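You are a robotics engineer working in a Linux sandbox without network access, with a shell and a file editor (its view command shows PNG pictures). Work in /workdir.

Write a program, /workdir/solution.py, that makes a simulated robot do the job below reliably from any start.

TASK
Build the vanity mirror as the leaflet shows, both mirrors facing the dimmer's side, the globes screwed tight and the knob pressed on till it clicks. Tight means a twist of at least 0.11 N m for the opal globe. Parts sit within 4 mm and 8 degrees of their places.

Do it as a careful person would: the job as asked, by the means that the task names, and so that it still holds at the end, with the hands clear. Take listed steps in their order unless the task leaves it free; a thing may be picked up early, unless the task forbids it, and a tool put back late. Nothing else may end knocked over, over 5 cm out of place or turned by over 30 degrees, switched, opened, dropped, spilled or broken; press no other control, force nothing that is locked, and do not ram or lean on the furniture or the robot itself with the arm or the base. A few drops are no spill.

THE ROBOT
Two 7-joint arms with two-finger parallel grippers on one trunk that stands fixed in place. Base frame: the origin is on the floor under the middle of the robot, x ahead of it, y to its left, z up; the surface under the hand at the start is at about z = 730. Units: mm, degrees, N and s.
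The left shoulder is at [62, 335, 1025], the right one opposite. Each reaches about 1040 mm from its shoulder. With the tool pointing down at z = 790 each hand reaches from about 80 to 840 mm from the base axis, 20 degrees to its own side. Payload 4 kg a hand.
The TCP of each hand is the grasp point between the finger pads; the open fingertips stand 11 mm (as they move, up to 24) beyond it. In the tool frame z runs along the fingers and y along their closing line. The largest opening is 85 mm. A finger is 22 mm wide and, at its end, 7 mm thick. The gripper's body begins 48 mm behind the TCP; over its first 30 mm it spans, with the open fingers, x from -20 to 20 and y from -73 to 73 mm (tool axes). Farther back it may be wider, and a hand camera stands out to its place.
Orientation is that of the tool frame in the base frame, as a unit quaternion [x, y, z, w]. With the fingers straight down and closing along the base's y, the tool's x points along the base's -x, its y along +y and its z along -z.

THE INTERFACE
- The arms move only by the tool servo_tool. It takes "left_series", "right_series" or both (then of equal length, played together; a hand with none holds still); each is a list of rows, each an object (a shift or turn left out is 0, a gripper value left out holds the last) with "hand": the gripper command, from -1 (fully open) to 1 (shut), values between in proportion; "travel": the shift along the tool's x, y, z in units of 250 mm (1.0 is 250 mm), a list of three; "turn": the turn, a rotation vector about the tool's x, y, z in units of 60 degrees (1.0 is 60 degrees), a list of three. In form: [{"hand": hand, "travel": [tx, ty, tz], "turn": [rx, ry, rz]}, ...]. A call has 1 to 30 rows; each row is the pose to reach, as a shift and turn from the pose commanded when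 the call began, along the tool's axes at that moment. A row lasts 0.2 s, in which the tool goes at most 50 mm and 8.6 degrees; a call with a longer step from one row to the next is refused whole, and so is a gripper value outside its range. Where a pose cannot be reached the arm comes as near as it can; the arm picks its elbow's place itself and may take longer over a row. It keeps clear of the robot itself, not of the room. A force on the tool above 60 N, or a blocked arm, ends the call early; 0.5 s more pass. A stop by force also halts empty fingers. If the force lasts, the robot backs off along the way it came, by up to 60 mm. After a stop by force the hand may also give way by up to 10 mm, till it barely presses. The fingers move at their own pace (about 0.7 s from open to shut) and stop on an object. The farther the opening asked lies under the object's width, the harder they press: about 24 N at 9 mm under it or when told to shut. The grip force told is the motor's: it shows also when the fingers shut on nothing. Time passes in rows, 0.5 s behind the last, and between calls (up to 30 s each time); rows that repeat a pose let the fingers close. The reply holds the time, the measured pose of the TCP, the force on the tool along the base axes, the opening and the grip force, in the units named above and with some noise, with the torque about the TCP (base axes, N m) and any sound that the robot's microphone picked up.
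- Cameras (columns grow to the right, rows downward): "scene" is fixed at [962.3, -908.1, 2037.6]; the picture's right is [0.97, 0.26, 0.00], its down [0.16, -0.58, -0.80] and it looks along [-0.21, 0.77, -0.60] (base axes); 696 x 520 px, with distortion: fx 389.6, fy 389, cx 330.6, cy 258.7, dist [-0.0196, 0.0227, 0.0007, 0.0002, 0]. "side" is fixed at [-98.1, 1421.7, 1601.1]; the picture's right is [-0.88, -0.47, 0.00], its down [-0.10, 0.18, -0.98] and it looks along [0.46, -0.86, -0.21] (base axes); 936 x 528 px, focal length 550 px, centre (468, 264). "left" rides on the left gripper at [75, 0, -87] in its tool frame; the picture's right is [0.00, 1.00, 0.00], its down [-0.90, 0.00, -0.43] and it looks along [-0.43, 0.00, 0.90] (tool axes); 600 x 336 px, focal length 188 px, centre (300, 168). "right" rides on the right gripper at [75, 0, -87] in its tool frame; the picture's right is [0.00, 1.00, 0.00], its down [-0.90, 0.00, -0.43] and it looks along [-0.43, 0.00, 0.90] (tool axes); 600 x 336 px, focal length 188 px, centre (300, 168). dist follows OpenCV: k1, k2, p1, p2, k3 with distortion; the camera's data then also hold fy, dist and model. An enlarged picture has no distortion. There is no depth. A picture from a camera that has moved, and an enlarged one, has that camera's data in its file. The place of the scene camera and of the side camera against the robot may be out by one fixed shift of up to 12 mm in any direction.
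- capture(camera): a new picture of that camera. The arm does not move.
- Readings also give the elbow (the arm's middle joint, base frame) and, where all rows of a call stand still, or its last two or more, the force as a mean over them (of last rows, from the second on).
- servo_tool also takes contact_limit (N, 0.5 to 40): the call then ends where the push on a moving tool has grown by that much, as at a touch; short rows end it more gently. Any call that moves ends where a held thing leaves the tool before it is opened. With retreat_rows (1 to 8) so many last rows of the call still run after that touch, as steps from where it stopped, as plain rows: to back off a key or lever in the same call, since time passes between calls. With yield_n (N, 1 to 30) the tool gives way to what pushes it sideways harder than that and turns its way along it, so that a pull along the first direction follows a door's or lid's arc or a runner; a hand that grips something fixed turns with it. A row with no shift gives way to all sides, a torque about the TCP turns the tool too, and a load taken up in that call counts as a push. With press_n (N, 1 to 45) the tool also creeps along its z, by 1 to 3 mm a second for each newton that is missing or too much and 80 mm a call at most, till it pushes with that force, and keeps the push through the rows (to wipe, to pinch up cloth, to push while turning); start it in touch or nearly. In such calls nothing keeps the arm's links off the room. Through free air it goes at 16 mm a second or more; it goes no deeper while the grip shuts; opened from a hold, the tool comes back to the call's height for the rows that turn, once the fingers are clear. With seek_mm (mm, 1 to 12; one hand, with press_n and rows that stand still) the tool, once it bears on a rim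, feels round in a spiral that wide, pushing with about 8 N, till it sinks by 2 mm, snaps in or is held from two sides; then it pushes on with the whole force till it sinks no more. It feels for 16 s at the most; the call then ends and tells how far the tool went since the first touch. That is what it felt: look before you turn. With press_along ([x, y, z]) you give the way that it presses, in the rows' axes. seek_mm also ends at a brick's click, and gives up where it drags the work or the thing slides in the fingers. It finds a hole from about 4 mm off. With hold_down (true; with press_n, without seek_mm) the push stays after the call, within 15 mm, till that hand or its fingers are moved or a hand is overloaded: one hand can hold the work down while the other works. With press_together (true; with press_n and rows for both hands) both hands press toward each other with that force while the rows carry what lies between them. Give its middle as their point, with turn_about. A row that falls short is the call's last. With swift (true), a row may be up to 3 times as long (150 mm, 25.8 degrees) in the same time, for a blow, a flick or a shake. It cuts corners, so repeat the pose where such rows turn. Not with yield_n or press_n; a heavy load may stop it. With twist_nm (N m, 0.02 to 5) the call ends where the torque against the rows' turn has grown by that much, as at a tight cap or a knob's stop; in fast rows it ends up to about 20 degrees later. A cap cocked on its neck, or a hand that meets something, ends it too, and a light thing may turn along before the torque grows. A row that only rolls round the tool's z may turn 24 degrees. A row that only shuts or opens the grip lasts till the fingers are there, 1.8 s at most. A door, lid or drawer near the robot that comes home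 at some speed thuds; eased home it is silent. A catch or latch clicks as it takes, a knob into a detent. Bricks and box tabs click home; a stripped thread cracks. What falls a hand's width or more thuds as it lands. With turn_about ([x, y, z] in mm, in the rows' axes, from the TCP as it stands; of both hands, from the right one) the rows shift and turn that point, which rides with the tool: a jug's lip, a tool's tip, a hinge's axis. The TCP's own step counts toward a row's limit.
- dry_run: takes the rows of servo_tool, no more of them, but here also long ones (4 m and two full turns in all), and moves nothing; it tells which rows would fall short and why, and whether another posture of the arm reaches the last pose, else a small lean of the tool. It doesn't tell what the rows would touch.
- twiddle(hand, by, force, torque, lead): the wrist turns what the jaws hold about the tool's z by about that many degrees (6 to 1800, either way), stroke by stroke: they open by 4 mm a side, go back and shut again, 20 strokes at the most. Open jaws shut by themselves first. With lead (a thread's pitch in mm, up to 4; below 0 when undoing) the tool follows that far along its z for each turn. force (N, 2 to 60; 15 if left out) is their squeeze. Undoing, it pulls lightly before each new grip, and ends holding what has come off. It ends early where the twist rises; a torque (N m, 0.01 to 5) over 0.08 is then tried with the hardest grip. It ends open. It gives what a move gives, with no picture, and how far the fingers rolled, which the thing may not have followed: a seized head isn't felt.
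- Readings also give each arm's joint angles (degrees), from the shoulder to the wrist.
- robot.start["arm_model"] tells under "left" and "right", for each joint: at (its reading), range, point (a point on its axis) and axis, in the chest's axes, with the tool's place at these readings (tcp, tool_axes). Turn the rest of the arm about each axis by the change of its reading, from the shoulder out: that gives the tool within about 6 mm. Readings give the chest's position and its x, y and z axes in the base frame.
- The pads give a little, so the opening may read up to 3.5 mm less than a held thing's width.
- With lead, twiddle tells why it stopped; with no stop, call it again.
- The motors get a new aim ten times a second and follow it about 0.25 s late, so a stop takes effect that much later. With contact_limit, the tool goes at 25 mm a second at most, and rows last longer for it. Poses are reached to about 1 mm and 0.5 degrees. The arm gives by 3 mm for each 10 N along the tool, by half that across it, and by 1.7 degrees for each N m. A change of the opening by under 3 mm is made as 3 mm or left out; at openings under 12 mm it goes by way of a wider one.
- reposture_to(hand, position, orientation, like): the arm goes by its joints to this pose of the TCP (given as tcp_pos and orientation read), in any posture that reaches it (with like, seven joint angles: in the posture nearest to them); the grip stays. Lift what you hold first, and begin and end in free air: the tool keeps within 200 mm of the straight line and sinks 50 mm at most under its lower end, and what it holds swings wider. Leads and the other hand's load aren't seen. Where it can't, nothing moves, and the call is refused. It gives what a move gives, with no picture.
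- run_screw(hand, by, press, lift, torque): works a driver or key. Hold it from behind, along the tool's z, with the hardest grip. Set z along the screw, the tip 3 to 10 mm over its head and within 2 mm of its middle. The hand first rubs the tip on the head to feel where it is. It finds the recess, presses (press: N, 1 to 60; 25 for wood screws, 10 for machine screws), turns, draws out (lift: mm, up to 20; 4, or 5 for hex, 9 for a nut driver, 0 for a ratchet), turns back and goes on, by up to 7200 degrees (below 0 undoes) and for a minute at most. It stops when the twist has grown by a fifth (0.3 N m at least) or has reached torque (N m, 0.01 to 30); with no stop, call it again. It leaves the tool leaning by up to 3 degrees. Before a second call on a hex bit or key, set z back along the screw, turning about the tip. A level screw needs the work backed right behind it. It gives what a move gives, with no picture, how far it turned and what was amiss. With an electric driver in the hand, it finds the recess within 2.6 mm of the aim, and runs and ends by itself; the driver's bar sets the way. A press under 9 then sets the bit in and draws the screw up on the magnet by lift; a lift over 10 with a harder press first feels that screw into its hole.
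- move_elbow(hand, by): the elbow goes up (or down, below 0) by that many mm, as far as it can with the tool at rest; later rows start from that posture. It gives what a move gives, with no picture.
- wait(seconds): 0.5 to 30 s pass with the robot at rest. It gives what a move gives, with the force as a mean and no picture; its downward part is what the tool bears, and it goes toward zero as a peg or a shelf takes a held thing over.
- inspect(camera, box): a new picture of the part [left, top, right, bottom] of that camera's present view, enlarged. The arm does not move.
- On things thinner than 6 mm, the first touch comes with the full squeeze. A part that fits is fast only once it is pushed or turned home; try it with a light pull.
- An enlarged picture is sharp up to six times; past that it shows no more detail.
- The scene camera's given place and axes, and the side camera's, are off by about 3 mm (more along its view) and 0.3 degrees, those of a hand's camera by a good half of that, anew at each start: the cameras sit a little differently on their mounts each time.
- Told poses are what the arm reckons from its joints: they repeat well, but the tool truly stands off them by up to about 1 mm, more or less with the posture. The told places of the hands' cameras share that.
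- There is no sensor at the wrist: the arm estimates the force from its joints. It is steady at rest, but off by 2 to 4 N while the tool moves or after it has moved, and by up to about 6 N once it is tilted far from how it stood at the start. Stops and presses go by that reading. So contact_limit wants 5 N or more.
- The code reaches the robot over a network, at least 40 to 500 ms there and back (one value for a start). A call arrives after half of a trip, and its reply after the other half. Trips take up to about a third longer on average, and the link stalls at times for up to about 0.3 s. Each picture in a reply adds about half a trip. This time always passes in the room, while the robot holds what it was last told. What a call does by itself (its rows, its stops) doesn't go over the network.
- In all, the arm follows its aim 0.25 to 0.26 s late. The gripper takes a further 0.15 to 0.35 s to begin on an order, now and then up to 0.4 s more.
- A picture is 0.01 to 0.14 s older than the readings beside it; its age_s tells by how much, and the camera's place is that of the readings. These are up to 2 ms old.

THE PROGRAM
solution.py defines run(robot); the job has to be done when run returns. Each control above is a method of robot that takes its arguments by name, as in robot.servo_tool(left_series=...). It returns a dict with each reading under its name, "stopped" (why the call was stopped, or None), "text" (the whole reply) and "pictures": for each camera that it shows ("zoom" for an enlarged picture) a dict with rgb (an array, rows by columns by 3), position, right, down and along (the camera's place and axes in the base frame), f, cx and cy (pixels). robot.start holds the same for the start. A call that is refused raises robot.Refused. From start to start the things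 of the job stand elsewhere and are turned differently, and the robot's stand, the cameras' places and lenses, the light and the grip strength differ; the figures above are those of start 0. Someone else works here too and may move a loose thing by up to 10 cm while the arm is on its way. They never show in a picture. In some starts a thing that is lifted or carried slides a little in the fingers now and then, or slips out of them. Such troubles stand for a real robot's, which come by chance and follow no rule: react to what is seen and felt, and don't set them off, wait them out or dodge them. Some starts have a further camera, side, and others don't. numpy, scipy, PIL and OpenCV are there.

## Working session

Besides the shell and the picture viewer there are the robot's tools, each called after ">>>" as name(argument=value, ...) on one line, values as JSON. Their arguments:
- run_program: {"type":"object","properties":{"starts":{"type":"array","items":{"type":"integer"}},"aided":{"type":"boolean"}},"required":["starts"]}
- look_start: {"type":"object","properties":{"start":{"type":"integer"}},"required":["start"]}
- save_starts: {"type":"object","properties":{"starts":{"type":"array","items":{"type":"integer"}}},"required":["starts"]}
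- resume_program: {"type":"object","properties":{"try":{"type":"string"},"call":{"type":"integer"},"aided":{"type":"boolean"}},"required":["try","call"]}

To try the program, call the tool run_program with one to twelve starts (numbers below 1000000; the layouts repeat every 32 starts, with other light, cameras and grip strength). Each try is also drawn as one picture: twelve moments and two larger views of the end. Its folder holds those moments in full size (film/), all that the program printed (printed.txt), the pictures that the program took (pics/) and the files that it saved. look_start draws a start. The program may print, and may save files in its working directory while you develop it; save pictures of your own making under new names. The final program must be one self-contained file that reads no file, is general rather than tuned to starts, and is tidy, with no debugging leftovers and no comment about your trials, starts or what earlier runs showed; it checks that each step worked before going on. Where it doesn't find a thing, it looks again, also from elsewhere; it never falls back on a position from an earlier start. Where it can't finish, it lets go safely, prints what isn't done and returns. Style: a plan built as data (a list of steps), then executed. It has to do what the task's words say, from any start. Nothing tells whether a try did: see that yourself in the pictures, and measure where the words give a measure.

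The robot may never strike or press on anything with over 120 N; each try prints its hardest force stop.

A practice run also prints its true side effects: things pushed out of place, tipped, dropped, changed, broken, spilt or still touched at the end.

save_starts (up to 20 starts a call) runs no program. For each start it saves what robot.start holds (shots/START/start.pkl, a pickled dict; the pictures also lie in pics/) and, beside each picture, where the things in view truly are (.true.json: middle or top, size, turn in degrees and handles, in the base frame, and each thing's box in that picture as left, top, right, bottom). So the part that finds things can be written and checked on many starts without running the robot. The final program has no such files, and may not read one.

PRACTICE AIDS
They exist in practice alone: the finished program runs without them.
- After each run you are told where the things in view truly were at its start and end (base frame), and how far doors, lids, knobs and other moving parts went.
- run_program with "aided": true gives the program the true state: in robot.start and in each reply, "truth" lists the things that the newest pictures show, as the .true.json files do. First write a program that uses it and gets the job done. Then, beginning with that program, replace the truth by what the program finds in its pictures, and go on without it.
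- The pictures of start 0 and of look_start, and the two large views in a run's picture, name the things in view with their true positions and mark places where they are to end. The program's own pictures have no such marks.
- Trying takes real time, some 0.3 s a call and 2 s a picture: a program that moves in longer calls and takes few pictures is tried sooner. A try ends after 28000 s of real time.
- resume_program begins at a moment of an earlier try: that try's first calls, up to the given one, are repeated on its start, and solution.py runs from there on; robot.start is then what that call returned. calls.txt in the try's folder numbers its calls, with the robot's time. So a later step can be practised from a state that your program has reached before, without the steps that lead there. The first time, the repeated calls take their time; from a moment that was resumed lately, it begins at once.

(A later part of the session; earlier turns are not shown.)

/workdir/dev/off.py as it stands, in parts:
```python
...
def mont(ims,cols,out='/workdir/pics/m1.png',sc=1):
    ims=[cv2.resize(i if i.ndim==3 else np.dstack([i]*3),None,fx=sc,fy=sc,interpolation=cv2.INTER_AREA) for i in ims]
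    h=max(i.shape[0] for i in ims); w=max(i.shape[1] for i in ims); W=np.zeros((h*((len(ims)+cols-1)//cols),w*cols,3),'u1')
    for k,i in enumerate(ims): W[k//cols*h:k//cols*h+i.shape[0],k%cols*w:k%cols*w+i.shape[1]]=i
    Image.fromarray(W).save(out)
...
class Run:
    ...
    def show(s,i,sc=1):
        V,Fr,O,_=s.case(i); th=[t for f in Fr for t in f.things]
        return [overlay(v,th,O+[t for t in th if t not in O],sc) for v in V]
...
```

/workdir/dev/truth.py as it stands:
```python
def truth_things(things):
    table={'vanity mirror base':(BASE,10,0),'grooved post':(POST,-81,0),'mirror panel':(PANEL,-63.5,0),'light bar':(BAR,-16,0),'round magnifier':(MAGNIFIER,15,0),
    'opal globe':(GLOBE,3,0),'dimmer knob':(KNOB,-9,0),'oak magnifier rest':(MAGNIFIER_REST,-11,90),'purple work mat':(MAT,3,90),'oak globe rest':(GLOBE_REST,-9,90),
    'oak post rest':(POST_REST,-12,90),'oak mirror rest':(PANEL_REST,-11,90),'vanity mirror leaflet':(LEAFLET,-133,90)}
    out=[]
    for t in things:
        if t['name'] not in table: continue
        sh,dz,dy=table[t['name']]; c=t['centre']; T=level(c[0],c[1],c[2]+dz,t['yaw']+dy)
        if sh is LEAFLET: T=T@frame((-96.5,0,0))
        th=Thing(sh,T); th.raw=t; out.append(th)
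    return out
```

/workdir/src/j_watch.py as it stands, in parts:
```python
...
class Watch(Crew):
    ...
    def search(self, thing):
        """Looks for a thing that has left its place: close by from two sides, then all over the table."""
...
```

>>> run_program(starts=[18,112,113,115,116,117,105,146], aided=true)

```text
start 18: the program ran to its end; ended at 1390 s after 642 calls; force stops 0; side effects: none; picture: runs/036_start18/film.png
truly, at the start (base frame, mm): vanity mirror base middle [456.0, 45.0, 756.0], turned -99.0 degrees; grooved post middle [368.0, 290.0, 822.0], turned -90.0 degrees; grooved post middle [368.0, 220.0, 822.0], turned 180.0 degrees; mirror panel middle [523.0, 305.0, 804.0], turned -90.0 degrees; light bar middle [572.0, -265.0, 752.0], turned -90.0 degrees; round magnifier middle [318.0, -249.0, 777.0], turned -91.0 degrees; opal globe middle [363.0, -398.0, 750.0], turned -59.0 degrees; opal globe middle [582.0, -86.0, 750.0], turned 94.0 degrees; opal globe middle [387.0, -161.0, 750.0], turned -18.0 degrees; opal globe middle [540.0, -386.0, 750.0], turned -13.0 degrees; dimmer knob middle [271.0, -144.0, 742.0], turned 93.0 degrees; vanity mirror leaflet middle [742.0, 40.0, 863.0], turned -92.0 degrees; purple work mat middle [453.0, 25.0, 733.0], turned -90.0 degrees; oak globe rest middle [477.0, -265.0, 745.0], turned -90.0 degrees; oak magnifier rest middle [367.0, -295.0, 747.0], turned -90.0 degrees; oak mirror rest middle [523.0, 305.0, 747.0], turned -90.0 degrees
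truly, at the end (base frame, mm): vanity mirror base middle [456.0, 45.0, 756.0], turned -99.0 degrees; grooved post middle [462.0, -57.0, 825.0], turned 81.0 degrees; grooved post middle [494.0, 141.0, 825.0], turned -99.0 degrees; mirror panel middle [478.0, 42.0, 829.0], turned -99.0 degrees; light bar middle [478.0, 42.0, 910.0], turned 81.0 degrees; round magnifier middle [435.0, 105.0, 791.0], turned -99.0 degrees; opal globe middle [473.0, 8.0, 941.0], turned -24.0 degrees; opal globe middle [494.0, 146.0, 941.0], turned 163.0 degrees; opal globe middle [483.0, 77.0, 941.0], turned 156.0 degrees; opal globe middle [462.0, -61.0, 941.0], turned 173.0 degrees; dimmer knob middle [418.0, -4.0, 775.0], turned -78.0 degrees
stand the second post in the base: the left hand did not get through: stopped in row 14 (left hand): the held thing left the tool; the commanded pose is now the measured one
The vanity mirror is built.
real 887 cpu 164 views 258 rss 600

start 112: the program ran to its end; ended at 1506 s after 594 calls; force stops 0; side effects: none; picture: runs/036_start112/film.png
truly, at the start (base frame, mm): vanity mirror base middle [549.0, 232.0, 756.0], turned -165.0 degrees; grooved post middle [452.0, 444.0, 822.0], turned -89.0 degrees; grooved post middle [453.0, 374.0, 822.0], turned -179.0 degrees; mirror panel middle [606.0, 463.0, 804.0], turned -89.0 degrees; light bar middle [721.0, -207.0, 752.0], turned -45.0 degrees; round magnifier middle [365.0, -11.0, 771.0], turned 112.0 degrees; opal globe middle [672.0, 81.0, 750.0], turned 147.0 degrees; opal globe middle [412.0, 87.0, 750.0], turned 147.0 degrees; opal globe middle [402.0, -100.0, 750.0], turned -54.0 degrees; opal globe middle [641.0, -22.0, 750.0], turned -109.0 degrees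; dimmer knob middle [523.0, -279.0, 742.0], turned 59.0 degrees; oak magnifier rest middle [466.0, -141.0, 747.0], turned -89.0 degrees; oak globe rest middle [575.0, -108.0, 745.0], turned -89.0 degrees; purple work mat middle [543.0, 181.0, 733.0], turned -89.0 degrees; oak post rest middle [453.0, 409.0, 748.0], turned -89.0 degrees; oak mirror rest middle [606.0, 463.0, 747.0], turned -89.0 degrees
truly, at the end (base frame, mm): vanity mirror base middle [549.0, 232.0, 756.0], turned -166.0 degrees; grooved post middle [457.0, 186.0, 825.0], turned 15.0 degrees; grooved post middle [651.0, 236.0, 825.0], turned -166.0 degrees; mirror panel middle [554.0, 211.0, 829.0], turned -165.0 degrees; light bar middle [554.0, 211.0, 910.0], turned 15.0 degrees; round magnifier middle [595.0, 275.0, 791.0], turned -166.0 degrees; opal globe middle [453.0, 185.0, 941.0], turned -130.0 degrees; opal globe middle [656.0, 238.0, 941.0], turned -170.0 degrees; opal globe middle [520.0, 202.0, 941.0], turned -71.0 degrees; opal globe middle [588.0, 220.0, 941.0], turned -111.0 degrees; dimmer knob middle [488.0, 248.0, 775.0], turned 60.0 degrees; oak post rest middle [452.0, 409.0, 748.0], turned -89.0 degrees
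The vanity mirror is built.
real 963 cpu 174 views 275 rss 435

start 113: the program ran to its end; ended at 1242 s after 566 calls; force stops 0; side effects: none; picture: runs/036_start113/film.png
truly, at the start (base frame, mm): vanity mirror base middle [603.0, 8.0, 756.0], turned -90.0 degrees; grooved post middle [492.0, 272.0, 822.0], turned -90.0 degrees; grooved post middle [492.0, 202.0, 822.0], turned -180.0 degrees; mirror panel middle [647.0, 288.0, 804.0], turned -90.0 degrees; light bar middle [796.0, -271.0, 750.0], turned -13.0 degrees; round magnifier middle [480.0, -395.0, 777.0], turned 162.0 degrees; opal globe middle [429.0, -103.0, 750.0], turned 59.0 degrees; opal globe middle [455.0, -247.0, 750.0], turned -105.0 degrees; opal globe middle [683.0, -180.0, 750.0], turned 5.0 degrees; opal globe middle [668.0, -400.0, 750.0], turned -115.0 degrees; dimmer knob middle [541.0, -390.0, 745.0], turned 52.0 degrees; oak magnifier rest middle [495.0, -313.0, 747.0], turned -90.0 degrees; oak globe rest middle [605.0, -282.0, 745.0], turned -90.0 degrees; oak post rest middle [492.0, 237.0, 748.0], turned -90.0 degrees; purple work mat middle [578.0, 8.0, 733.0], turned -90.0 degrees; oak mirror rest middle [647.0, 288.0, 747.0], turned -90.0 degrees
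truly, at the end (base frame, mm): vanity mirror base middle [604.0, 8.0, 756.0], turned -90.0 degrees; grooved post middle [626.0, -91.0, 825.0], turned 90.0 degrees; grooved post middle [625.0, 109.0, 825.0], turned -90.0 degrees; mirror panel middle [625.0, 8.0, 829.0], turned -90.0 degrees; light bar middle [625.0, 9.0, 910.0], turned 91.0 degrees; round magnifier middle [574.0, 63.0, 791.0], turned -90.0 degrees; opal globe middle [625.0, 44.0, 941.0], turned -126.0 degrees; opal globe middle [624.0, 114.0, 941.0], turned -157.0 degrees; opal globe middle [627.0, -96.0, 941.0], turned 83.0 degrees; opal globe middle [626.0, -26.0, 941.0], turned -64.0 degrees; dimmer knob middle [574.0, -47.0, 775.0], turned -68.0 degrees
The vanity mirror is built.
real 798 cpu 147 views 238 rss 435

start 115: the program ran to its end; ended at 1491 s after 560 calls; force stops 0; side effects: none; picture: runs/036_start115/film.png
truly, at the start (base frame, mm): vanity mirror base middle [528.0, 190.0, 756.0], turned 20.0 degrees; grooved post middle [509.0, 458.0, 822.0], turned -90.0 degrees; grooved post middle [509.0, 388.0, 822.0], turned -180.0 degrees; mirror panel middle [664.0, 474.0, 804.0], turned -90.0 degrees; light bar middle [681.0, -269.0, 751.0], turned 91.0 degrees; round magnifier middle [689.0, 42.0, 777.0], turned 41.0 degrees; opal globe middle [504.0, 47.0, 750.0], turned -156.0 degrees; opal globe middle [440.0, -164.0, 750.0], turned -15.0 degrees; opal globe middle [729.0, -36.0, 750.0], turned 66.0 degrees; opal globe middle [557.0, -245.0, 750.0], turned -170.0 degrees; dimmer knob middle [823.0, -142.0, 739.0], turned -89.0 degrees; oak magnifier rest middle [510.0, -127.0, 747.0], turned -90.0 degrees; oak post rest middle [509.0, 423.0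, 748.0], turned -90.0 degrees; oak globe rest middle [620.0, -97.0, 745.0], turned -90.0 degrees; purple work mat middle [594.0, 193.0, 733.0], turned -90.0 degrees; oak mirror rest middle [664.0, 474.0, 747.0], turned -90.0 degrees
truly, at the end (base frame, mm): vanity mirror base middle [529.0, 190.0, 756.0], turned 20.0 degrees; grooved post middle [428.0, 177.0, 825.0], turned 20.0 degrees; grooved post middle [615.0, 245.0, 825.0], turned -159.0 degrees; mirror panel middle [522.0, 211.0, 829.0], turned 20.0 degrees; light bar middle [522.0, 211.0, 910.0], turned -160.0 degrees; round magnifier middle [487.0, 144.0, 791.0], turned 20.0 degrees; opal globe middle [424.0, 175.0, 941.0], turned -151.0 degrees; opal globe middle [555.0, 223.0, 941.0], turned -103.0 degrees; opal globe middle [489.0, 199.0, 941.0], turned -89.0 degrees; opal globe middle [620.0, 248.0, 941.0], turned -73.0 degrees; dimmer knob middle [591.0, 181.0, 775.0], turned 51.0 degrees; oak post rest middle [509.0, 423.0, 748.0], turned -90.0 degrees
The vanity mirror is built.
real 919 cpu 135 views 231 rss 435

start 116: the program ran to its end; ended at 1365 s after 567 calls; force stops 0; side effects: none; picture: runs/036_start116/film.png
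truly, at the start (base frame, mm): vanity mirror base middle [420.0, -31.0, 756.0], turned 1.0 degrees; grooved post middle [400.0, 269.0, 822.0], turned -90.0 degrees; grooved post middle [401.0, 199.0, 822.0], turned -180.0 degrees; mirror panel middle [555.0, 285.0, 804.0], turned -90.0 degrees; light bar middle [634.0, -247.0, 752.0], turned 92.0 degrees; round magnifier middle [395.0, -145.0, 777.0], turned 110.0 degrees; opal globe middle [707.0, -214.0, 744.0], turned 97.0 degrees; opal globe middle [594.0, -274.0, 756.0], turned 33.0 degrees; opal globe middle [419.0, -395.0, 750.0], turned -82.0 degrees; opal globe middle [457.0, -179.0, 750.0], turned -171.0 degrees; dimmer knob middle [340.0, -330.0, 745.0], turned 175.0 degrees; purple work mat middle [487.0, 5.0, 733.0], turned -90.0 degrees; oak magnifier rest middle [404.0, -316.0, 747.0], turned -90.0 degrees; oak globe rest middle [514.0, -285.0, 745.0], turned -90.0 degrees; oak post rest middle [401.0, 234.0, 748.0], turned -90.0 degrees; oak mirror rest middle [555.0, 285.0, 747.0], turned -90.0 degrees
truly, at the end (base frame, mm): vanity mirror base middle [421.0, -30.0, 756.0], turned 1.0 degrees; grooved post middle [521.0, -7.0, 825.0], turned -179.0 degrees; grooved post middle [321.0, -10.0, 825.0], turned 1.0 degrees; mirror panel middle [421.0, -8.0, 829.0], turned 1.0 degrees; light bar middle [421.0, -8.0, 910.0], turned 1.0 degrees; round magnifier middle [367.0, -61.0, 791.0], turned 1.0 degrees; opal globe middle [316.0, -10.0, 941.0], turned -96.0 degrees; opal globe middle [386.0, -9.0, 941.0], turned 108.0 degrees; opal globe middle [456.0, -8.0, 941.0], turned -132.0 degrees; opal globe middle [526.0, -7.0, 941.0], turned 51.0 degrees; dimmer knob middle [476.0, -60.0, 775.0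], turned 70.0 degrees
The vanity mirror is built.
real 880 cpu 153 views 232 rss 435

start 117: the program ran to its end; ended at 1348 s after 598 calls; force stops 0; side effects: none; picture: runs/036_start117/film.png
truly, at the start (base frame, mm): vanity mirror base middle [336.0, 25.0, 756.0], turned -31.0 degrees; grooved post middle [312.0, 265.0, 822.0], turned -89.0 degrees; grooved post middle [313.0, 195.0, 822.0], turned -179.0 degrees; mirror panel middle [466.0, 282.0, 804.0], turned -89.0 degrees; light bar middle [533.0, -396.0, 752.0], turned -98.0 degrees; round magnifier middle [218.0, -191.0, 771.0], turned 177.0 degrees; opal globe middle [391.0, -427.0, 750.0], turned -35.0 degrees; opal globe middle [302.0, -150.0, 750.0], turned -9.0 degrees; opal globe middle [524.0, -219.0, 750.0], turned -93.0 degrees; opal globe middle [364.0, -351.0, 750.0], turned 174.0 degrees; dimmer knob middle [334.0, -240.0, 745.0], turned -56.0 degrees; purple work mat middle [401.0, 1.0, 733.0], turned -89.0 degrees; oak globe rest middle [430.0, -288.0, 745.0], turned -89.0 degrees; oak magnifier rest middle [320.0, -320.0, 747.0], turned -89.0 degrees; oak post rest middle [312.0, 230.0, 748.0], turned -89.0 degrees; vanity mirror leaflet middle [690.0, 30.0, 863.0], turned -90.0 degrees
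truly, at the end (base frame, mm): vanity mirror base middle [336.0, 25.0, 756.0], turned -31.0 degrees; grooved post middle [433.0, -7.0, 825.0], turned 149.0 degrees; grooved post middle [261.0, 95.0, 825.0], turned -31.0 degrees; mirror panel middle [347.0, 44.0, 829.0], turned -31.0 degrees; light bar middle [347.0, 45.0, 910.0], turned 149.0 degrees; round magnifier middle [274.0, 27.0, 791.0], turned -31.0 degrees; opal globe middle [377.0, 27.0, 941.0], turned -60.0 degrees; opal globe middle [256.0, 99.0, 941.0], turned -35.0 degrees; opal globe middle [316.0, 63.0, 941.0], turned -50.0 degrees; opal globe middle [437.0, -9.0, 941.0], turned 154.0 degrees; dimmer knob middle [368.0, -28.0, 775.0], turned 85.0 degrees; oak magnifier rest middle [320.0, -320.0, 747.0], turned -89.0 degrees
set the knob on its shaft: the left hand did not get through: stopped in row 4 (left hand): the held thing left the tool; the commanded pose is now the measured one
The vanity mirror is built.
real 888 cpu 167 views 244 rss 434

start 105: the program ran to its end; ended at 1424 s after 670 calls; force stops 0; side effects: none; picture: runs/036_start105/film.png
truly, at the start (base frame, mm): vanity mirror base middle [558.0, 56.0, 756.0], turned -91.0 degrees; grooved post middle [453.0, 324.0, 822.0], turned -91.0 degrees; grooved post middle [452.0, 254.0, 822.0], turned 179.0 degrees; mirror panel middle [609.0, 336.0, 804.0], turned -91.0 degrees; light bar middle [705.0, -270.0, 752.0], turned 41.0 degrees; round magnifier middle [366.0, -47.0, 777.0], turned -17.0 degrees; opal globe middle [649.0, -77.0, 750.0], turned -132.0 degrees; opal globe middle [518.0, -188.0, 750.0], turned -58.0 degrees; opal globe middle [467.0, -362.0, 750.0], turned 17.0 degrees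; opal globe middle [646.0, -129.0, 750.0], turned 47.0 degrees; dimmer knob middle [363.0, -108.0, 745.0], turned -166.0 degrees; purple work mat middle [533.0, 57.0, 733.0], turned -91.0 degrees; oak magnifier rest middle [442.0, -261.0, 747.0], turned -91.0 degrees; oak globe rest middle [553.0, -233.0, 745.0], turned -91.0 degrees; oak post rest middle [453.0, 289.0, 748.0], turned -91.0 degrees; oak mirror rest middle [609.0, 336.0, 747.0], turned -91.0 degrees
truly, at the end (base frame, mm): vanity mirror base middle [558.0, 57.0, 756.0], turned -91.0 degrees; grooved post middle [579.0, -43.0, 825.0], turned 89.0 degrees; grooved post middle [582.0, 157.0, 825.0], turned -91.0 degrees; mirror panel middle [580.0, 57.0, 829.0], turned -91.0 degrees; light bar middle [580.0, 57.0, 910.0], turned -91.0 degrees; round magnifier middle [530.0, 113.0, 791.0], turned -91.0 degrees; opal globe middle [580.0, 22.0, 941.0], turned -73.0 degrees; opal globe middle [579.0, -48.0, 941.0], turned 22.0 degrees; opal globe middle [581.0, 92.0, 941.0], turned 157.0 degrees; opal globe middle [582.0, 162.0, 941.0], turned -132.0 degrees; dimmer knob middle [527.0, 2.0, 775.0], turned -92.0 degrees
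find the parts: not found: magnifier rest
set globe 4 in its socket: the left hand did not get through: stopped in row 6 (left hand): the held thing left the tool; the commanded pose is now the measured one
The vanity mirror is built.
real 915 cpu 185 views 265 rss 447

start 146: the program ran to its end; ended at 1469 s after 711 calls; force stops 0; side effects: none; picture: runs/036_start146/film.png
truly, at the start (base frame, mm): vanity mirror base middle [456.0, 45.0, 756.0], turned -99.0 degrees; grooved post middle [368.0, 290.0, 822.0], turned -90.0 degrees; grooved post middle [368.0, 220.0, 822.0], turned 180.0 degrees; mirror panel middle [523.0, 305.0, 804.0], turned -90.0 degrees; light bar middle [572.0, -265.0, 752.0], turned -90.0 degrees; round magnifier middle [318.0, -249.0, 777.0], turned -91.0 degrees; opal globe middle [363.0, -398.0, 750.0], turned -59.0 degrees; opal globe middle [582.0, -85.0, 750.0], turned 94.0 degrees; opal globe middle [388.0, -161.0, 750.0], turned -18.0 degrees; opal globe middle [541.0, -386.0, 750.0], turned -13.0 degrees; dimmer knob middle [271.0, -144.0, 742.0], turned 93.0 degrees; oak globe rest middle [477.0, -265.0, 745.0], turned -90.0 degrees; vanity mirror leaflet middle [742.0, 41.0, 863.0], turned -92.0 degrees; purple work mat middle [453.0, 25.0, 733.0], turned -90.0 degrees; oak magnifier rest middle [367.0, -295.0, 747.0], turned -90.0 degrees; oak mirror rest middle [523.0, 305.0, 747.0], turned -90.0 degrees
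truly, at the end (base frame, mm): vanity mirror base middle [456.0, 45.0, 756.0], turned -99.0 degrees; grooved post middle [494.0, 141.0, 825.0], turned -99.0 degrees; grooved post middle [462.0, -57.0, 825.0], turned 80.0 degrees; mirror panel middle [478.0, 41.0, 829.0], turned -99.0 degrees; light bar middle [478.0, 42.0, 910.0], turned 81.0 degrees; round magnifier middle [436.0, 105.0, 791.0], turned -99.0 degrees; opal globe middle [472.0, 7.0, 941.0], turned -27.0 degrees; opal globe middle [494.0, 146.0, 941.0], turned 165.0 degrees; opal globe middle [483.0, 76.0, 941.0], turned 37.0 degrees; opal globe middle [462.0, -62.0, 941.0], turned 95.0 degrees; dimmer knob middle [418.0, -4.0, 775.0], turned -171.0 degrees
The vanity mirror is built.
real 993 cpu 205 views 314 rss 435
```

```bash
cd /workdir; for d in runs/036_*; do echo "$(basename $d) torque $(grep -c 'twiddle.*torque asked' $d/debug.txt) strokes $(grep -c 'twist_nm' $d/debug.txt) snap $(grep -c -i 'heard: .*\(snap\|click\)' $d/debug.txt) lower $(grep -c ' lower (call' $d/debug.txt) search $(grep -c ' search (call' $d/debug.txt) SHORT $(grep -c SHORT $d/debug.txt) FLIP $(grep -c FLIP $d/debug.txt)"; done; grep " lower (call\| build_in\|search" runs/036_start146/debug.txt | cut -c1-60 | paste - - - -; grep -o "heard: [^p]*pos" runs/036_*/debug.txt | cut -d: -f3- | sort | uniq -c | sort -rn | head
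```

```text
036_start105 torque 4 strokes 0 snap 1 lower 10 search 2 SHORT 1 FLIP 0
036_start112 torque 4 strokes 0 snap 1 lower 15 search 0 SHORT 1 FLIP 0
036_start113 torque 4 strokes 0 snap 1 lower 11 search 0 SHORT 1 FLIP 0
036_start115 torque 4 strokes 0 snap 1 lower 10 search 0 SHORT 1 FLIP 0
036_start116 torque 4 strokes 0 snap 1 lower 10 search 0 SHORT 1 FLIP 0
036_start117 torque 4 strokes 0 snap 1 lower 10 search 1 SHORT 1 FLIP 0
036_start146 torque 4 strokes 0 snap 1 lower 18 search 0 SHORT 2 FLIP 0
036_start18 torque 4 strokes 0 snap 1 lower 11 search 1 SHORT 1 FLIP 0
160 build_in (call 78) post  	207 lower (call 108) left  	223 build_in (call 121) post  	258 lower (call 147) left  
274 build_in (call 160) mirror panel  	313 lower (call 189) left  	346 lower (call 209) left  	359 lower (call 223) left  
371 lower (call 234) left  	389 lower (call 252) left  	403 lower (call 266) left  	418 lower (call 280) left  
432 lower (call 294) left  	463 build_in (call 311) light bar  	507 lower (call 341) right  	520 build_in (call 350) globe  
557 lower (call 377) right  	687 build_in (call 402) globe  	752 lower (call 436) left  	868 build_in (call 456) globe  
912 lower (call 485) right  	1039 build_in (call 510) globe  	1090 lower (call 543) right  	1230 build_in (call 569) magnifier  
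1270 lower (call 596) left  	1331 lower (call 635) right  	1351 build_in (call 651) knob  	1397 lower (call 676) right  
     89  None pos
```

```bash
cd /workdir; grep -i "snap\|click" runs/036_start146/debug.txt | cut -c1-400; grep SHORT runs/036_start146/debug.txt runs/036_start113/debug.txt | cut -c1-330; awk '$1>=274 && $1<=463' runs/036_start146/debug.txt | grep -v "best#" | cut -c1-170 | head -90
```

```text
1440   call 698 servo_tool {'press_n': 25} stop: None heard: snap pos [417.8, -4.9, 810.5] F [-2.5, 4.2, 24.6] w 0.0 {}
runs/036_start146/debug.txt:468   SHORT left call 314 8/1 goal 330.0,600.0,1100.0 y-176.5 t160.0 j0 [22.7, 4.0, 9.8, 121.0, -37.2, 39.3, -107.8] j [-27.4, 22.9, 45.5, 78.7, -26.7, 103.2, -111.7] model [np.float64(578.0), np.float64(98.0), np.float64(-127.0), array([ 134.,  442., 1424.])] elbow [206.0, 414.1, 1411.1] time_s: 467.
runs/036_start146/debug.txt:1442   SHORT left call 699 13/0 goal 407.8,-8.7,833.1 y-158.8 t154.6 j0 [48.7, 40.9, -14.4, 105.1, 53.9, 44.2, 56.7] j [49.0, 39.7, -15.6, 105.1, 52.3, 45.9, 57.6] model [np.float64(455.0), np.float64(41.0), np.float64(67.0), array([ 187.,  111., 1361.])] elbow [239.9, 132.1, 1350.1] time_s: 1441.8 le
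runs/036_start113/debug.txt:1223   SHORT left call 556 17/1 goal 564.9,-52.6,832.9 y-149.2 t154.3 j0 [46.8, 54.1, -2.4, 71.5, 34.1, 53.8, 80.8] j [47.5, 53.3, -2.8, 72.0, 33.9, 54.8, 80.5] model [np.float64(599.0), np.float64(55.0), np.float64(82.0), array([ 276.,   80., 1285.])] elbow [292.1, 84.9, 1277.0] time_s: 1222.7 left_t
274 check_seat (call 158) post 
274     fit#571 v64+2 post s546 e0.88 m0.81 q0.76 462.3,-56.6,744.4 y81.0 t0.1 mv 0.5/0.1 T 0.2,0.3,0.4 y80 t0
274     fit#571 v64+2 base s2301 e0.91 m0.90 q0.85 456.5,45.3,766.1 y-99.1 t0.2 mv 0.2/0.2 T 0.5,0.3,0.6 y-99 t0
274 build_in (call 160) mirror panel  
274 locate_base (call 160)
274     fit#572 v66+2 base s3076 e0.90 m0.89 q0.82 456.6,45.1,766.2 y-99.1 t0.1 mv 0.3/0.1 T 0.6,0.0,0.7 y-99 t0
274 examine (call 162) mirror panel
274 close_views (call 162) mirror panel
282   plan mirror panel [524. 305. 804.] cost 0.0 cpu 0.0 left direct lean 0 tilt 0
282 pick_up (call 167) mirror panel 
296     fit#582 v70+1 mirror panel s365 e0.98 m0.50 q0.98 523.4,305.3,741.0 y-90.1 t0.0 mv 0.5/0.0 T 0.4,0.3,0.5 y-90 t0
300     fit#583 v71+1 mirror panel s270 e0.88 m0.50 q0.84 523.1,305.4,741.0 y-90.0 t0.0 mv 0.4/0.0 T 0.0,0.4,0.5 y-90 t0
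304 put_down (call 179) left 
308 sight (call 181) left 
308     fit#609 v72+3 mirror panel s812 e0.95 m0.50 q0.88 478.6,43.8,925.3 y-99.0 t1.0 mv 4.6/1.2 T 0.2,0.8,1.8 y-99 t0
308     fit#609 v72+3 base s3276 e0.86 m0.74 q0.80 456.3,45.7,766.6 y-99.1 t0.1 mv 0.9/0.1 T 0.3,0.7,1.1 y-99 t0
313 sight (call 186) left 
313     fit#635 v75+3 mirror panel s799 e0.92 m0.50 q0.85 477.3,39.6,902.7 y-99.0 t1.1 mv 3.5/0.1 T -0.5,-0.2,1.2 y-99 t1
313     fit#635 v75+3 base s3128 e0.85 m0.84 q0.78 456.4,45.7,766.6 y-99.1 t0.2 mv 0.6/0.2 T 0.4,0.7,1.1 y-99 t0
313 lower (call 189) left  
319 sight (call 191) left 
319     fit#661 v78+3 mirror panel s842 e0.92 m0.50 q0.84 478.4,40.7,891.4 y-99.0 t0.8 mv 3.2/0.6 T 0.1,-1.4,2.9 y-99 t0
319     fit#661 v78+3 base s3112 e0.85 m0.68 q0.79 456.4,45.7,766.5 y-99.1 t0.2 mv 0.5/0.2 T 0.4,0.7,1.0 y-99 t0
333   call 196 servo_tool {'contact_limit': 6.0} stop: stopped in row 21 (left hand): the force on the tool changed by as much as  heard: None pos [479.0, 47.3, 893.9] F 
333 sight (call 196) left 
333     fit#687 v81+3 mirror panel s454 e0.93 m0.50 q0.86 478.4,39.4,770.2 y-99.0 t1.2 mv 2.5/0.8 T 0.3,-1.3,4.7 y-99 t0
333     fit#687 v81+3 base s2539 e0.89 m0.86 q0.83 456.2,45.6,766.3 y-99.2 t0.2 mv 0.4/0.2 T 0.2,0.5,0.8 y-99 t0
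342 sight (call 201) left 
342     fit#713 v84+3 mirror panel s785 e0.93 m0.50 q0.87 478.4,38.1,905.8 y-99.0 t1.6 mv 3.7/1.4 T 0.2,-2.1,3.3 y-99 t0
342     fit#713 v84+3 base s3236 e0.87 m0.72 q0.79 456.4,45.7,766.4 y-99.1 t0.2 mv 0.4/0.2 T 0.4,0.7,0.9 y-99 t0
346 sight (call 206) left 
346     fit#739 v87+3 mirror panel s865 e0.91 m0.50 q0.83 478.3,43.2,901.7 y-99.0 t0.6 mv 3.6/1.0 T 0.2,-1.5,3.2 y-99 t2
346     fit#739 v87+3 base s3052 e0.87 m0.73 q0.80 456.5,45.8,766.5 y-99.1 t0.2 mv 0.6/0.2 T 0.5,0.8,1.0 y-99 t0
346 lower (call 209) left  
351 sight (call 211) left 
351     fit#765 v90+3 mirror panel s778 e0.94 m0.50 q0.87 479.0,42.6,893.3 y-99.0 t0.6 mv 3.3/1.0 T -0.3,-1.9,3.8 y-99 t3
351     fit#765 v90+3 base s3193 e0.83 m0.75 q0.75 456.4,45.9,766.2 y-99.0 t0.2 mv 0.2/0.2 T 0.4,0.9,0.7 y-99 t0
355 sight (call 215) left 
355     fit#791 v93+3 mirror panel s857 e0.89 m0.50 q0.82 478.7,42.1,907.4 y-99.0 t0.3 mv 3.1/1.0 T 0.3,-1.8,3.9 y-99 t2
355     fit#791 v93+3 base s3169 e0.87 m0.71 q0.80 456.3,45.7,766.2 y-99.1 t0.2 mv 0.3/0.2 T 0.4,0.7,0.7 y-99 t0
359 sight (call 220) left 
359     fit#817 v96+3 mirror panel s858 e0.90 m0.50 q0.83 478.8,42.0,902.7 y-99.0 t0.4 mv 3.1/1.1 T -0.5,-1.8,4.2 y-99 t2
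359     fit#817 v96+3 base s3166 e0.85 m0.74 q0.78 456.4,45.7,766.2 y-99.0 t0.2 mv 0.2/0.2 T 0.5,0.7,0.7 y-99 t0
359 lower (call 223) left  
365   call 225 servo_tool {'contact_limit': 6.0} stop: stopped in row 4 (left hand): the force on the tool changed by as much as w heard: None pos [479.4, 47.3, 1017.5] F
366 sight (call 226) left 
366     fit#843 v99+3 mirror panel s863 e0.89 m0.50 q0.82 478.9,42.5,906.7 y-99.0 t0.3 mv 2.6/0.7 T -0.4,-1.8,4.2 y-99 t3
366     fit#843 v99+3 base s3183 e0.85 m0.70 q0.78 456.5,46.0,766.2 y-99.1 t0.2 mv 0.3/0.2 T 0.5,0.9,0.7 y-99 t0
371 sight (call 231) left 
371     fit#869 v102+3 mirror panel s804 e0.91 m0.50 q0.83 478.4,44.4,901.2 y-99.0 t1.1 mv 2.5/0.1 T 0.1,-1.7,2.7 y-99 t3
371     fit#869 v102+3 base s2953 e0.85 m0.82 q0.78 456.5,45.7,766.5 y-99.1 t0.2 mv 0.5/0.2 T 0.5,0.7,1.0 y-99 t0
371 lower (call 234) left  
376 sight (call 236) left 
376     fit#895 v105+3 mirror panel s849 e0.92 m0.50 q0.84 478.3,45.5,891.7 y-99.5 t1.7 mv 3.5/1.2 T -0.4,-1.3,3.1 y-100 t3
376     fit#895 v105+3 base s2979 e0.83 m0.80 q0.76 456.3,45.5,766.5 y-99.1 t0.2 mv 0.6/0.2 T 0.3,0.5,1.0 y-99 t0
380   call 240 servo_tool {'contact_limit': 6.0} stop: stopped in row 5 (left hand): the force on the tool changed by as much as w heard: None pos [476.9, 45.2, 1010.6] F
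380 sight (call 240) left 
380     fit#921 v108+3 mirror panel s813 e0.93 m0.50 q0.86 478.6,50.3,885.7 y-99.9 t5.9 mv 11.2/6.2 T -0.0,-1.0,1.8 y-100 t7
380     fit#921 v108+3 base s3059 e0.83 m0.79 q0.76 456.5,45.8,766.7 y-99.1 t0.2 mv 0.7/0.2 T 0.5,0.7,1.2 y-99 t0
385 sight (call 244) left 
385     fit#947 v111+3 mirror panel s856 e0.93 m0.50 q0.86 478.9,51.3,907.6 y-99.3 t4.7 mv 8.2/4.7 T -0.1,-1.8,2.9 y-99 t7
385     fit#947 v111+3 base s2959 e0.90 m0.89 q0.84 456.4,45.8,766.3 y-99.1 t0.1 mv 0.3/0.1 T 0.4,0.8,0.8 y-99 t0
389 sight (call 249) left 
389     fit#973 v114+3 mirror panel s816 e0.85 m0.50 q0.78 477.7,43.2,904.1 y-99.3 t0.5 mv 9.6/5.4 T -0.4,-3.3,6.6 y-99 t5
389     fit#973 v114+3 base s3172 e0.87 m0.84 q0.80 456.4,45.6,766.0 y-99.1 t0.2 mv 0.2/0.2 T 0.4,0.6,0.5 y-99 t0
389 lower (call 252) left  
395 sight (call 254) left 
395     fit#999 v117+3 mirror panel s770 e0.77 m0.50 q0.67 479.1,48.0,891.8 y-99.3 t3.0 mv 18.4/8.7 T -0.5,-3.3,6.2 y-99 t12
395     fit#999 v117+3 base s3140 e0.84 m0.82 q0.78 456.5,45.9,766.1 y-99.1 t0.2 mv 0.3/0.2 T 0.5,0.9,0.6 y-99 t0
399 sight (call 258) left 
399     fit#1025 v120+3 mirror panel s802 e0.77 m0.50 q0.69 478.6,48.6,905.3 y-99.3 t3.0 mv 18.4/9.1 T -0.9,-3.7,6.8 y-99 t12
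399     fit#1025 v120+3 base s3172 e0.87 m0.80 q0.81 456.4,45.8,766.1 y-99.1 t0.1 mv 0.2/0.1 T 0.4,0.8,0.6 y-99 t0
403 sight (call 263) left 
403     fit#1051 v123+3 mirror panel s775 e0.77 m0.50 q0.69 478.2,43.4,899.5 y-99.4 t0.5 mv 21.4/10.2 T -0.1,-2.0,6.0 y-99 t8
403     fit#1051 v123+3 base s3091 e0.88 m0.79 q0.82 456.5,45.4,766.1 y-99.1 t0.2 mv 0.5/0.2 T 0.5,0.4,0.6 y-99 t0
403 lower (call 266) left  
408 sight (call 268) left 
408     fit#1077 v126+3 mirror panel s818 e0.92 m0.50 q0.84 481.7,61.0,890.0 y-99.4 t12.5 mv 4.6/0.1 T 0.4,0.4,4.0 y-99 t13
408     fit#1077 v126+3 base s2923 e0.86 m0.85 q0.80 456.8,46.4,766.7 y-99.1 t0.2 mv 1.3/0.2 T 0.8,1.4,1.2 y-99 t0
413 sight (call 272) left 
413     fit#1103 v129+3 mirror panel s883 e0.92 m0.50 q0.83 481.7,60.4,905.4 y-99.3 t12.0 mv 4.6/0.0 T 0.5,0.4,3.6 y-99 t12
413     fit#1103 v129+3 base s2998 e0.89 m0.82 q0.83 456.5,45.7,766.4 y-99.1 t0.2 mv 0.8/0.2 T 0.5,0.7,0.9 y-99 t0
418 sight (call 277) left 
418     fit#1129 v132+3 mirror panel s844 e0.94 m0.50 q0.88 479.4,49.3,897.9 y-99.4 t4.8 mv 0.2/0.1 T 0.3,-0.9,0.2 y-99 t5
418     fit#1129 v132+3 base s2853 e0.86 m0.79 q0.77 456.8,46.0,765.9 y-99.1 t0.2 mv 0.4/0.2 T 0.8,1.0,0.4 y-99 t0
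418 lower (call 280) left  
423 sight (call 282) left 
423     fit#1155 v135+3 mirror panel s728 e0.90 m0.50 q0.83 481.8,56.2,890.8 y-99.3 t8.7 mv 17.4/8.9 T -0.1,-0.2,-0.4 y-99 t9
423     fit#1155 v135+3 base s2787 e0.82 m0.85 q0.74 456.8,45.9,765.8 y-99.2 t0.1 mv 0.2/0.2 T 0.8,0.9,0.3 y-99 t0
427 sight (call 286) left 
```

```bash
cd /workdir; export PYTHONPATH=$PYTHONPATH:/workdir/dev; cat > /tmp/m.py <<'E'
from off import *
R=Run('036_start146')
mont(R.show(635,1.3)+R.show(687,1.3),3,sc=.68)
E
python /tmp/m.py; grep "fit#.*mirror panel" runs/036_start*/debug.txt | awk '{split($1,a,"/"); if ($0 ~ /,7[67][0-9]\.[0-9] y/ && $4 ~ /\+3/) print a[2],$7,$8,$10,$11,$12,$13,$17}' | head -20
```

```text
(no output)
```

View /workdir/pics/m1.png

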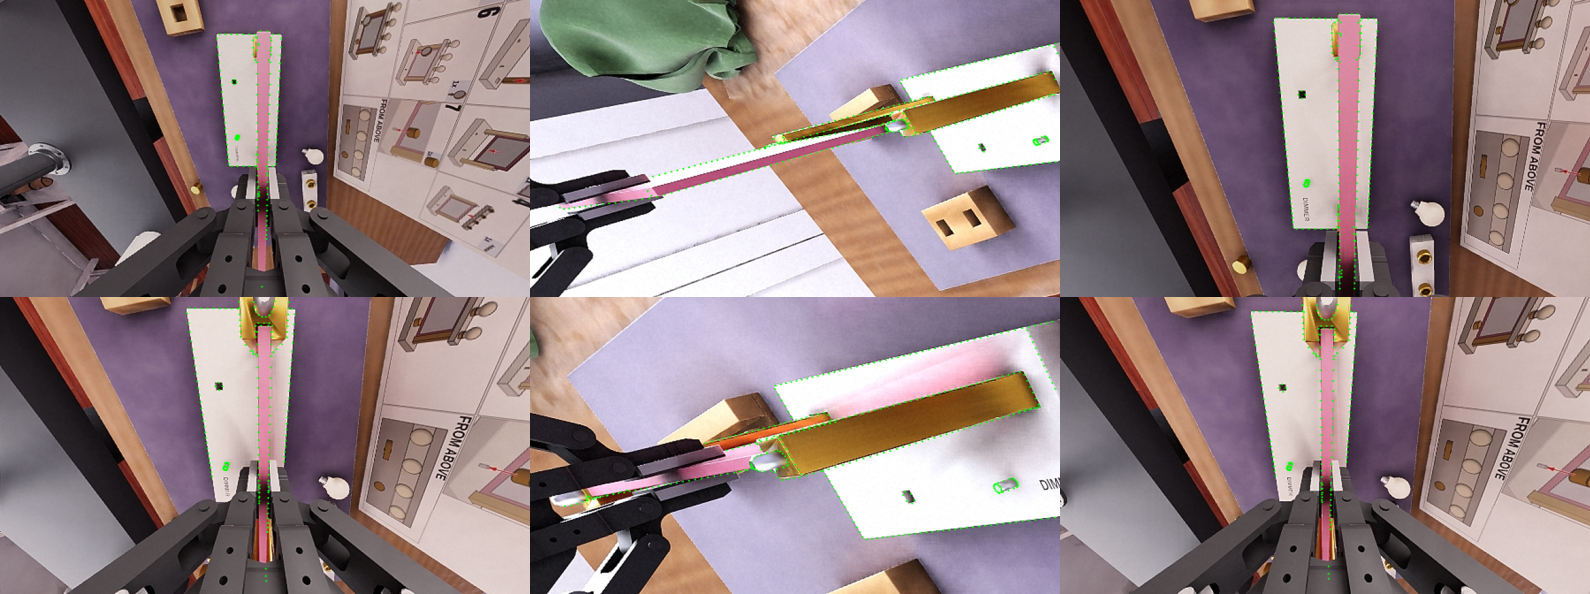

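```bash
cd /workdir; cat > dev/t_panel.py <<'E'
import re,glob,sys,numpy as np
rows=[]
for d in sorted(sum((glob.glob(f'/workdir/runs/{p}_*/debug.txt') for p in sys.argv[1:]),[])):
    L=open(d).read().split('\n'); E=[]; side=None; n=0; on=False
    for l in L:
        if 'build_in' in l: on='mirror panel' in l
        if on and ' lower (call' in l: n+=1; side=l.split()[-1]
        m=re.search(r'fit#\d+ v\d+\+3 mirror panel .* ([-\d.]+),([-\d.]+),([-\d.]+) y([-\d.]+) t([\d.]+) mv \S+ T ([-\d.]+),([-\d.]+),([-\d.]+) y\S+ t(\d+)',l)
        if m and on: E.append([float(x) for x in m.groups()])
    if not E: continue
    E=np.array(E)[:4]; x,y,z,yaw=E[-1,:4]; a=np.degrees(np.arctan2((-600 if side=='left' else 600)-y,330-x)); off=abs((a-yaw+90)%180-90)
    al=E[:,5]*np.cos(np.radians(yaw))+E[:,6]*np.sin(np.radians(yaw))
    rows.append((off,d.split('/')[-2],side,n,E[:,7].round(1).tolist(),al.round(1).tolist()))
for r in sorted(rows): print(f'{r[0]:.0f}',*r[1:])
E
python dev/t_panel.py 032 033 035 036
```

```text
2 033_start107 left 1 [1.0, 0.1, 0.5, 0.7] [-2.3, -0.8, -0.6, -0.6]
3 032_start108 left 1 [0.3, 0.8, 0.5, 0.4] [-0.4, 0.2, -0.4, 0.6]
4 036_start18 left 1 [0.2, -0.1, 0.7, 0.6] [-0.5, 0.3, -0.4, -0.1]
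4 035_start18 left 1 [0.3, -0.1, 0.2, 0.8] [-0.1, 0.2, 0.3, 0.0]
4 035_start82 left 1 [-0.3, 0.1, -0.2, 0.4] [1.2, 0.5, 0.7, 0.1]
4 035_start50 left 1 [0.4, 0.2, 0.1, 1.2] [0.3, 0.4, 0.0, 1.0]
4 036_start146 left 8 [1.8, 1.2, 2.9, 4.7] [-0.8, 0.3, 1.4, 1.2]
15 032_start106 left 2 [0.9, 0.7, 0.8, 0.8] [-0.9, -1.2, -1.8, -1.3]
20 032_start105 left 3 [-0.6, 0.4, 0.3, 0.2] [-0.9, -1.3, -1.0, -1.0]
20 036_start105 left 1 [0.1, -0.7, -0.2, 0.4] [-0.9, -1.8, -0.7, 0.5]
26 036_start113 left 2 [0.2, 0.1, 0.4, 0.4] [-0.7, 0.0, -0.1, -0.1]
27 033_start100 left 1 [0.1, 0.5, -0.2, 0.7] [-0.4, -0.2, -0.2, 0.4]
40 033_start97 left 1 [0.7, 0.3, 1.0, 1.2] [-0.5, 0.3, 0.1, 0.1]
46 032_start70 left 1 [0.9, 1.1, 0.9, 1.0] [0.3, 0.0, 0.4, 1.0]
47 033_start102 left 1 [0.4, 0.1, 0.4, 1.3] [-0.2, 0.2, -0.4, -1.5]
57 036_start115 left 1 [0.0, -0.3, 0.4, 0.5] [0.4, 0.1, 0.2, 0.4]
60 036_start112 left 1 [-0.1, 0.3, 0.2, -0.4] [1.7, 1.2, 1.7, 2.7]
61 036_start117 left 1 [0.3, 0.9, 0.7, -0.1] [-0.1, -0.2, 0.3, -0.5]
65 035_start109 left 1 [-0.2, 0.4, -0.3, 0.7] [1.1, 1.2, 0.3, 1.1]
69 032_start96 left 1 [-0.3, 0.3, 0.4, 0.6] [-0.1, 0.3, 0.5, -0.0]
75 032_start104 left 1 [-0.1, -0.1, 0.2, 0.5] [0.7, 0.3, 0.1, 0.8]
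80 036_start116 left 1 [0.4, 0.8, 0.1, 0.5] [1.0, 0.2, 0.5, 0.1]
83 033_start103 left 1 [0.5, 0.9, 0.6, 0.7] [-0.4, -0.2, 0.1, -0.1]
84 032_start99 left 1 [0.2, 0.2, -0.5, -1.9] [0.8, -0.2, 0.3, -4.0]
84 033_start99 left 1 [-0.1, -0.4, 0.0, -0.6] [0.8, 0.7, 0.4, -0.7]
85 035_start110 left 1 [-0.0, 0.3, 0.7, 0.4] [0.3, 0.3, 0.2, -0.8]
86 033_start98 left 1 [0.1, -0.0, 0.0, 0.7] [0.2, 0.2, 0.5, 0.1]
88 035_start111 left 1 [0.6, 0.6, 1.0, -0.1] [-0.1, 0.2, -0.2, -0.2]
90 033_start101 left 1 [-0.1, -0.2, 0.4, 0.2] [-0.4, -1.1, -0.9, -0.9]
90 032_start69 left 1 [0.7, -0.0, 0.1, 0.7] [-1.0, -0.5, -0.2, -0.6]
```

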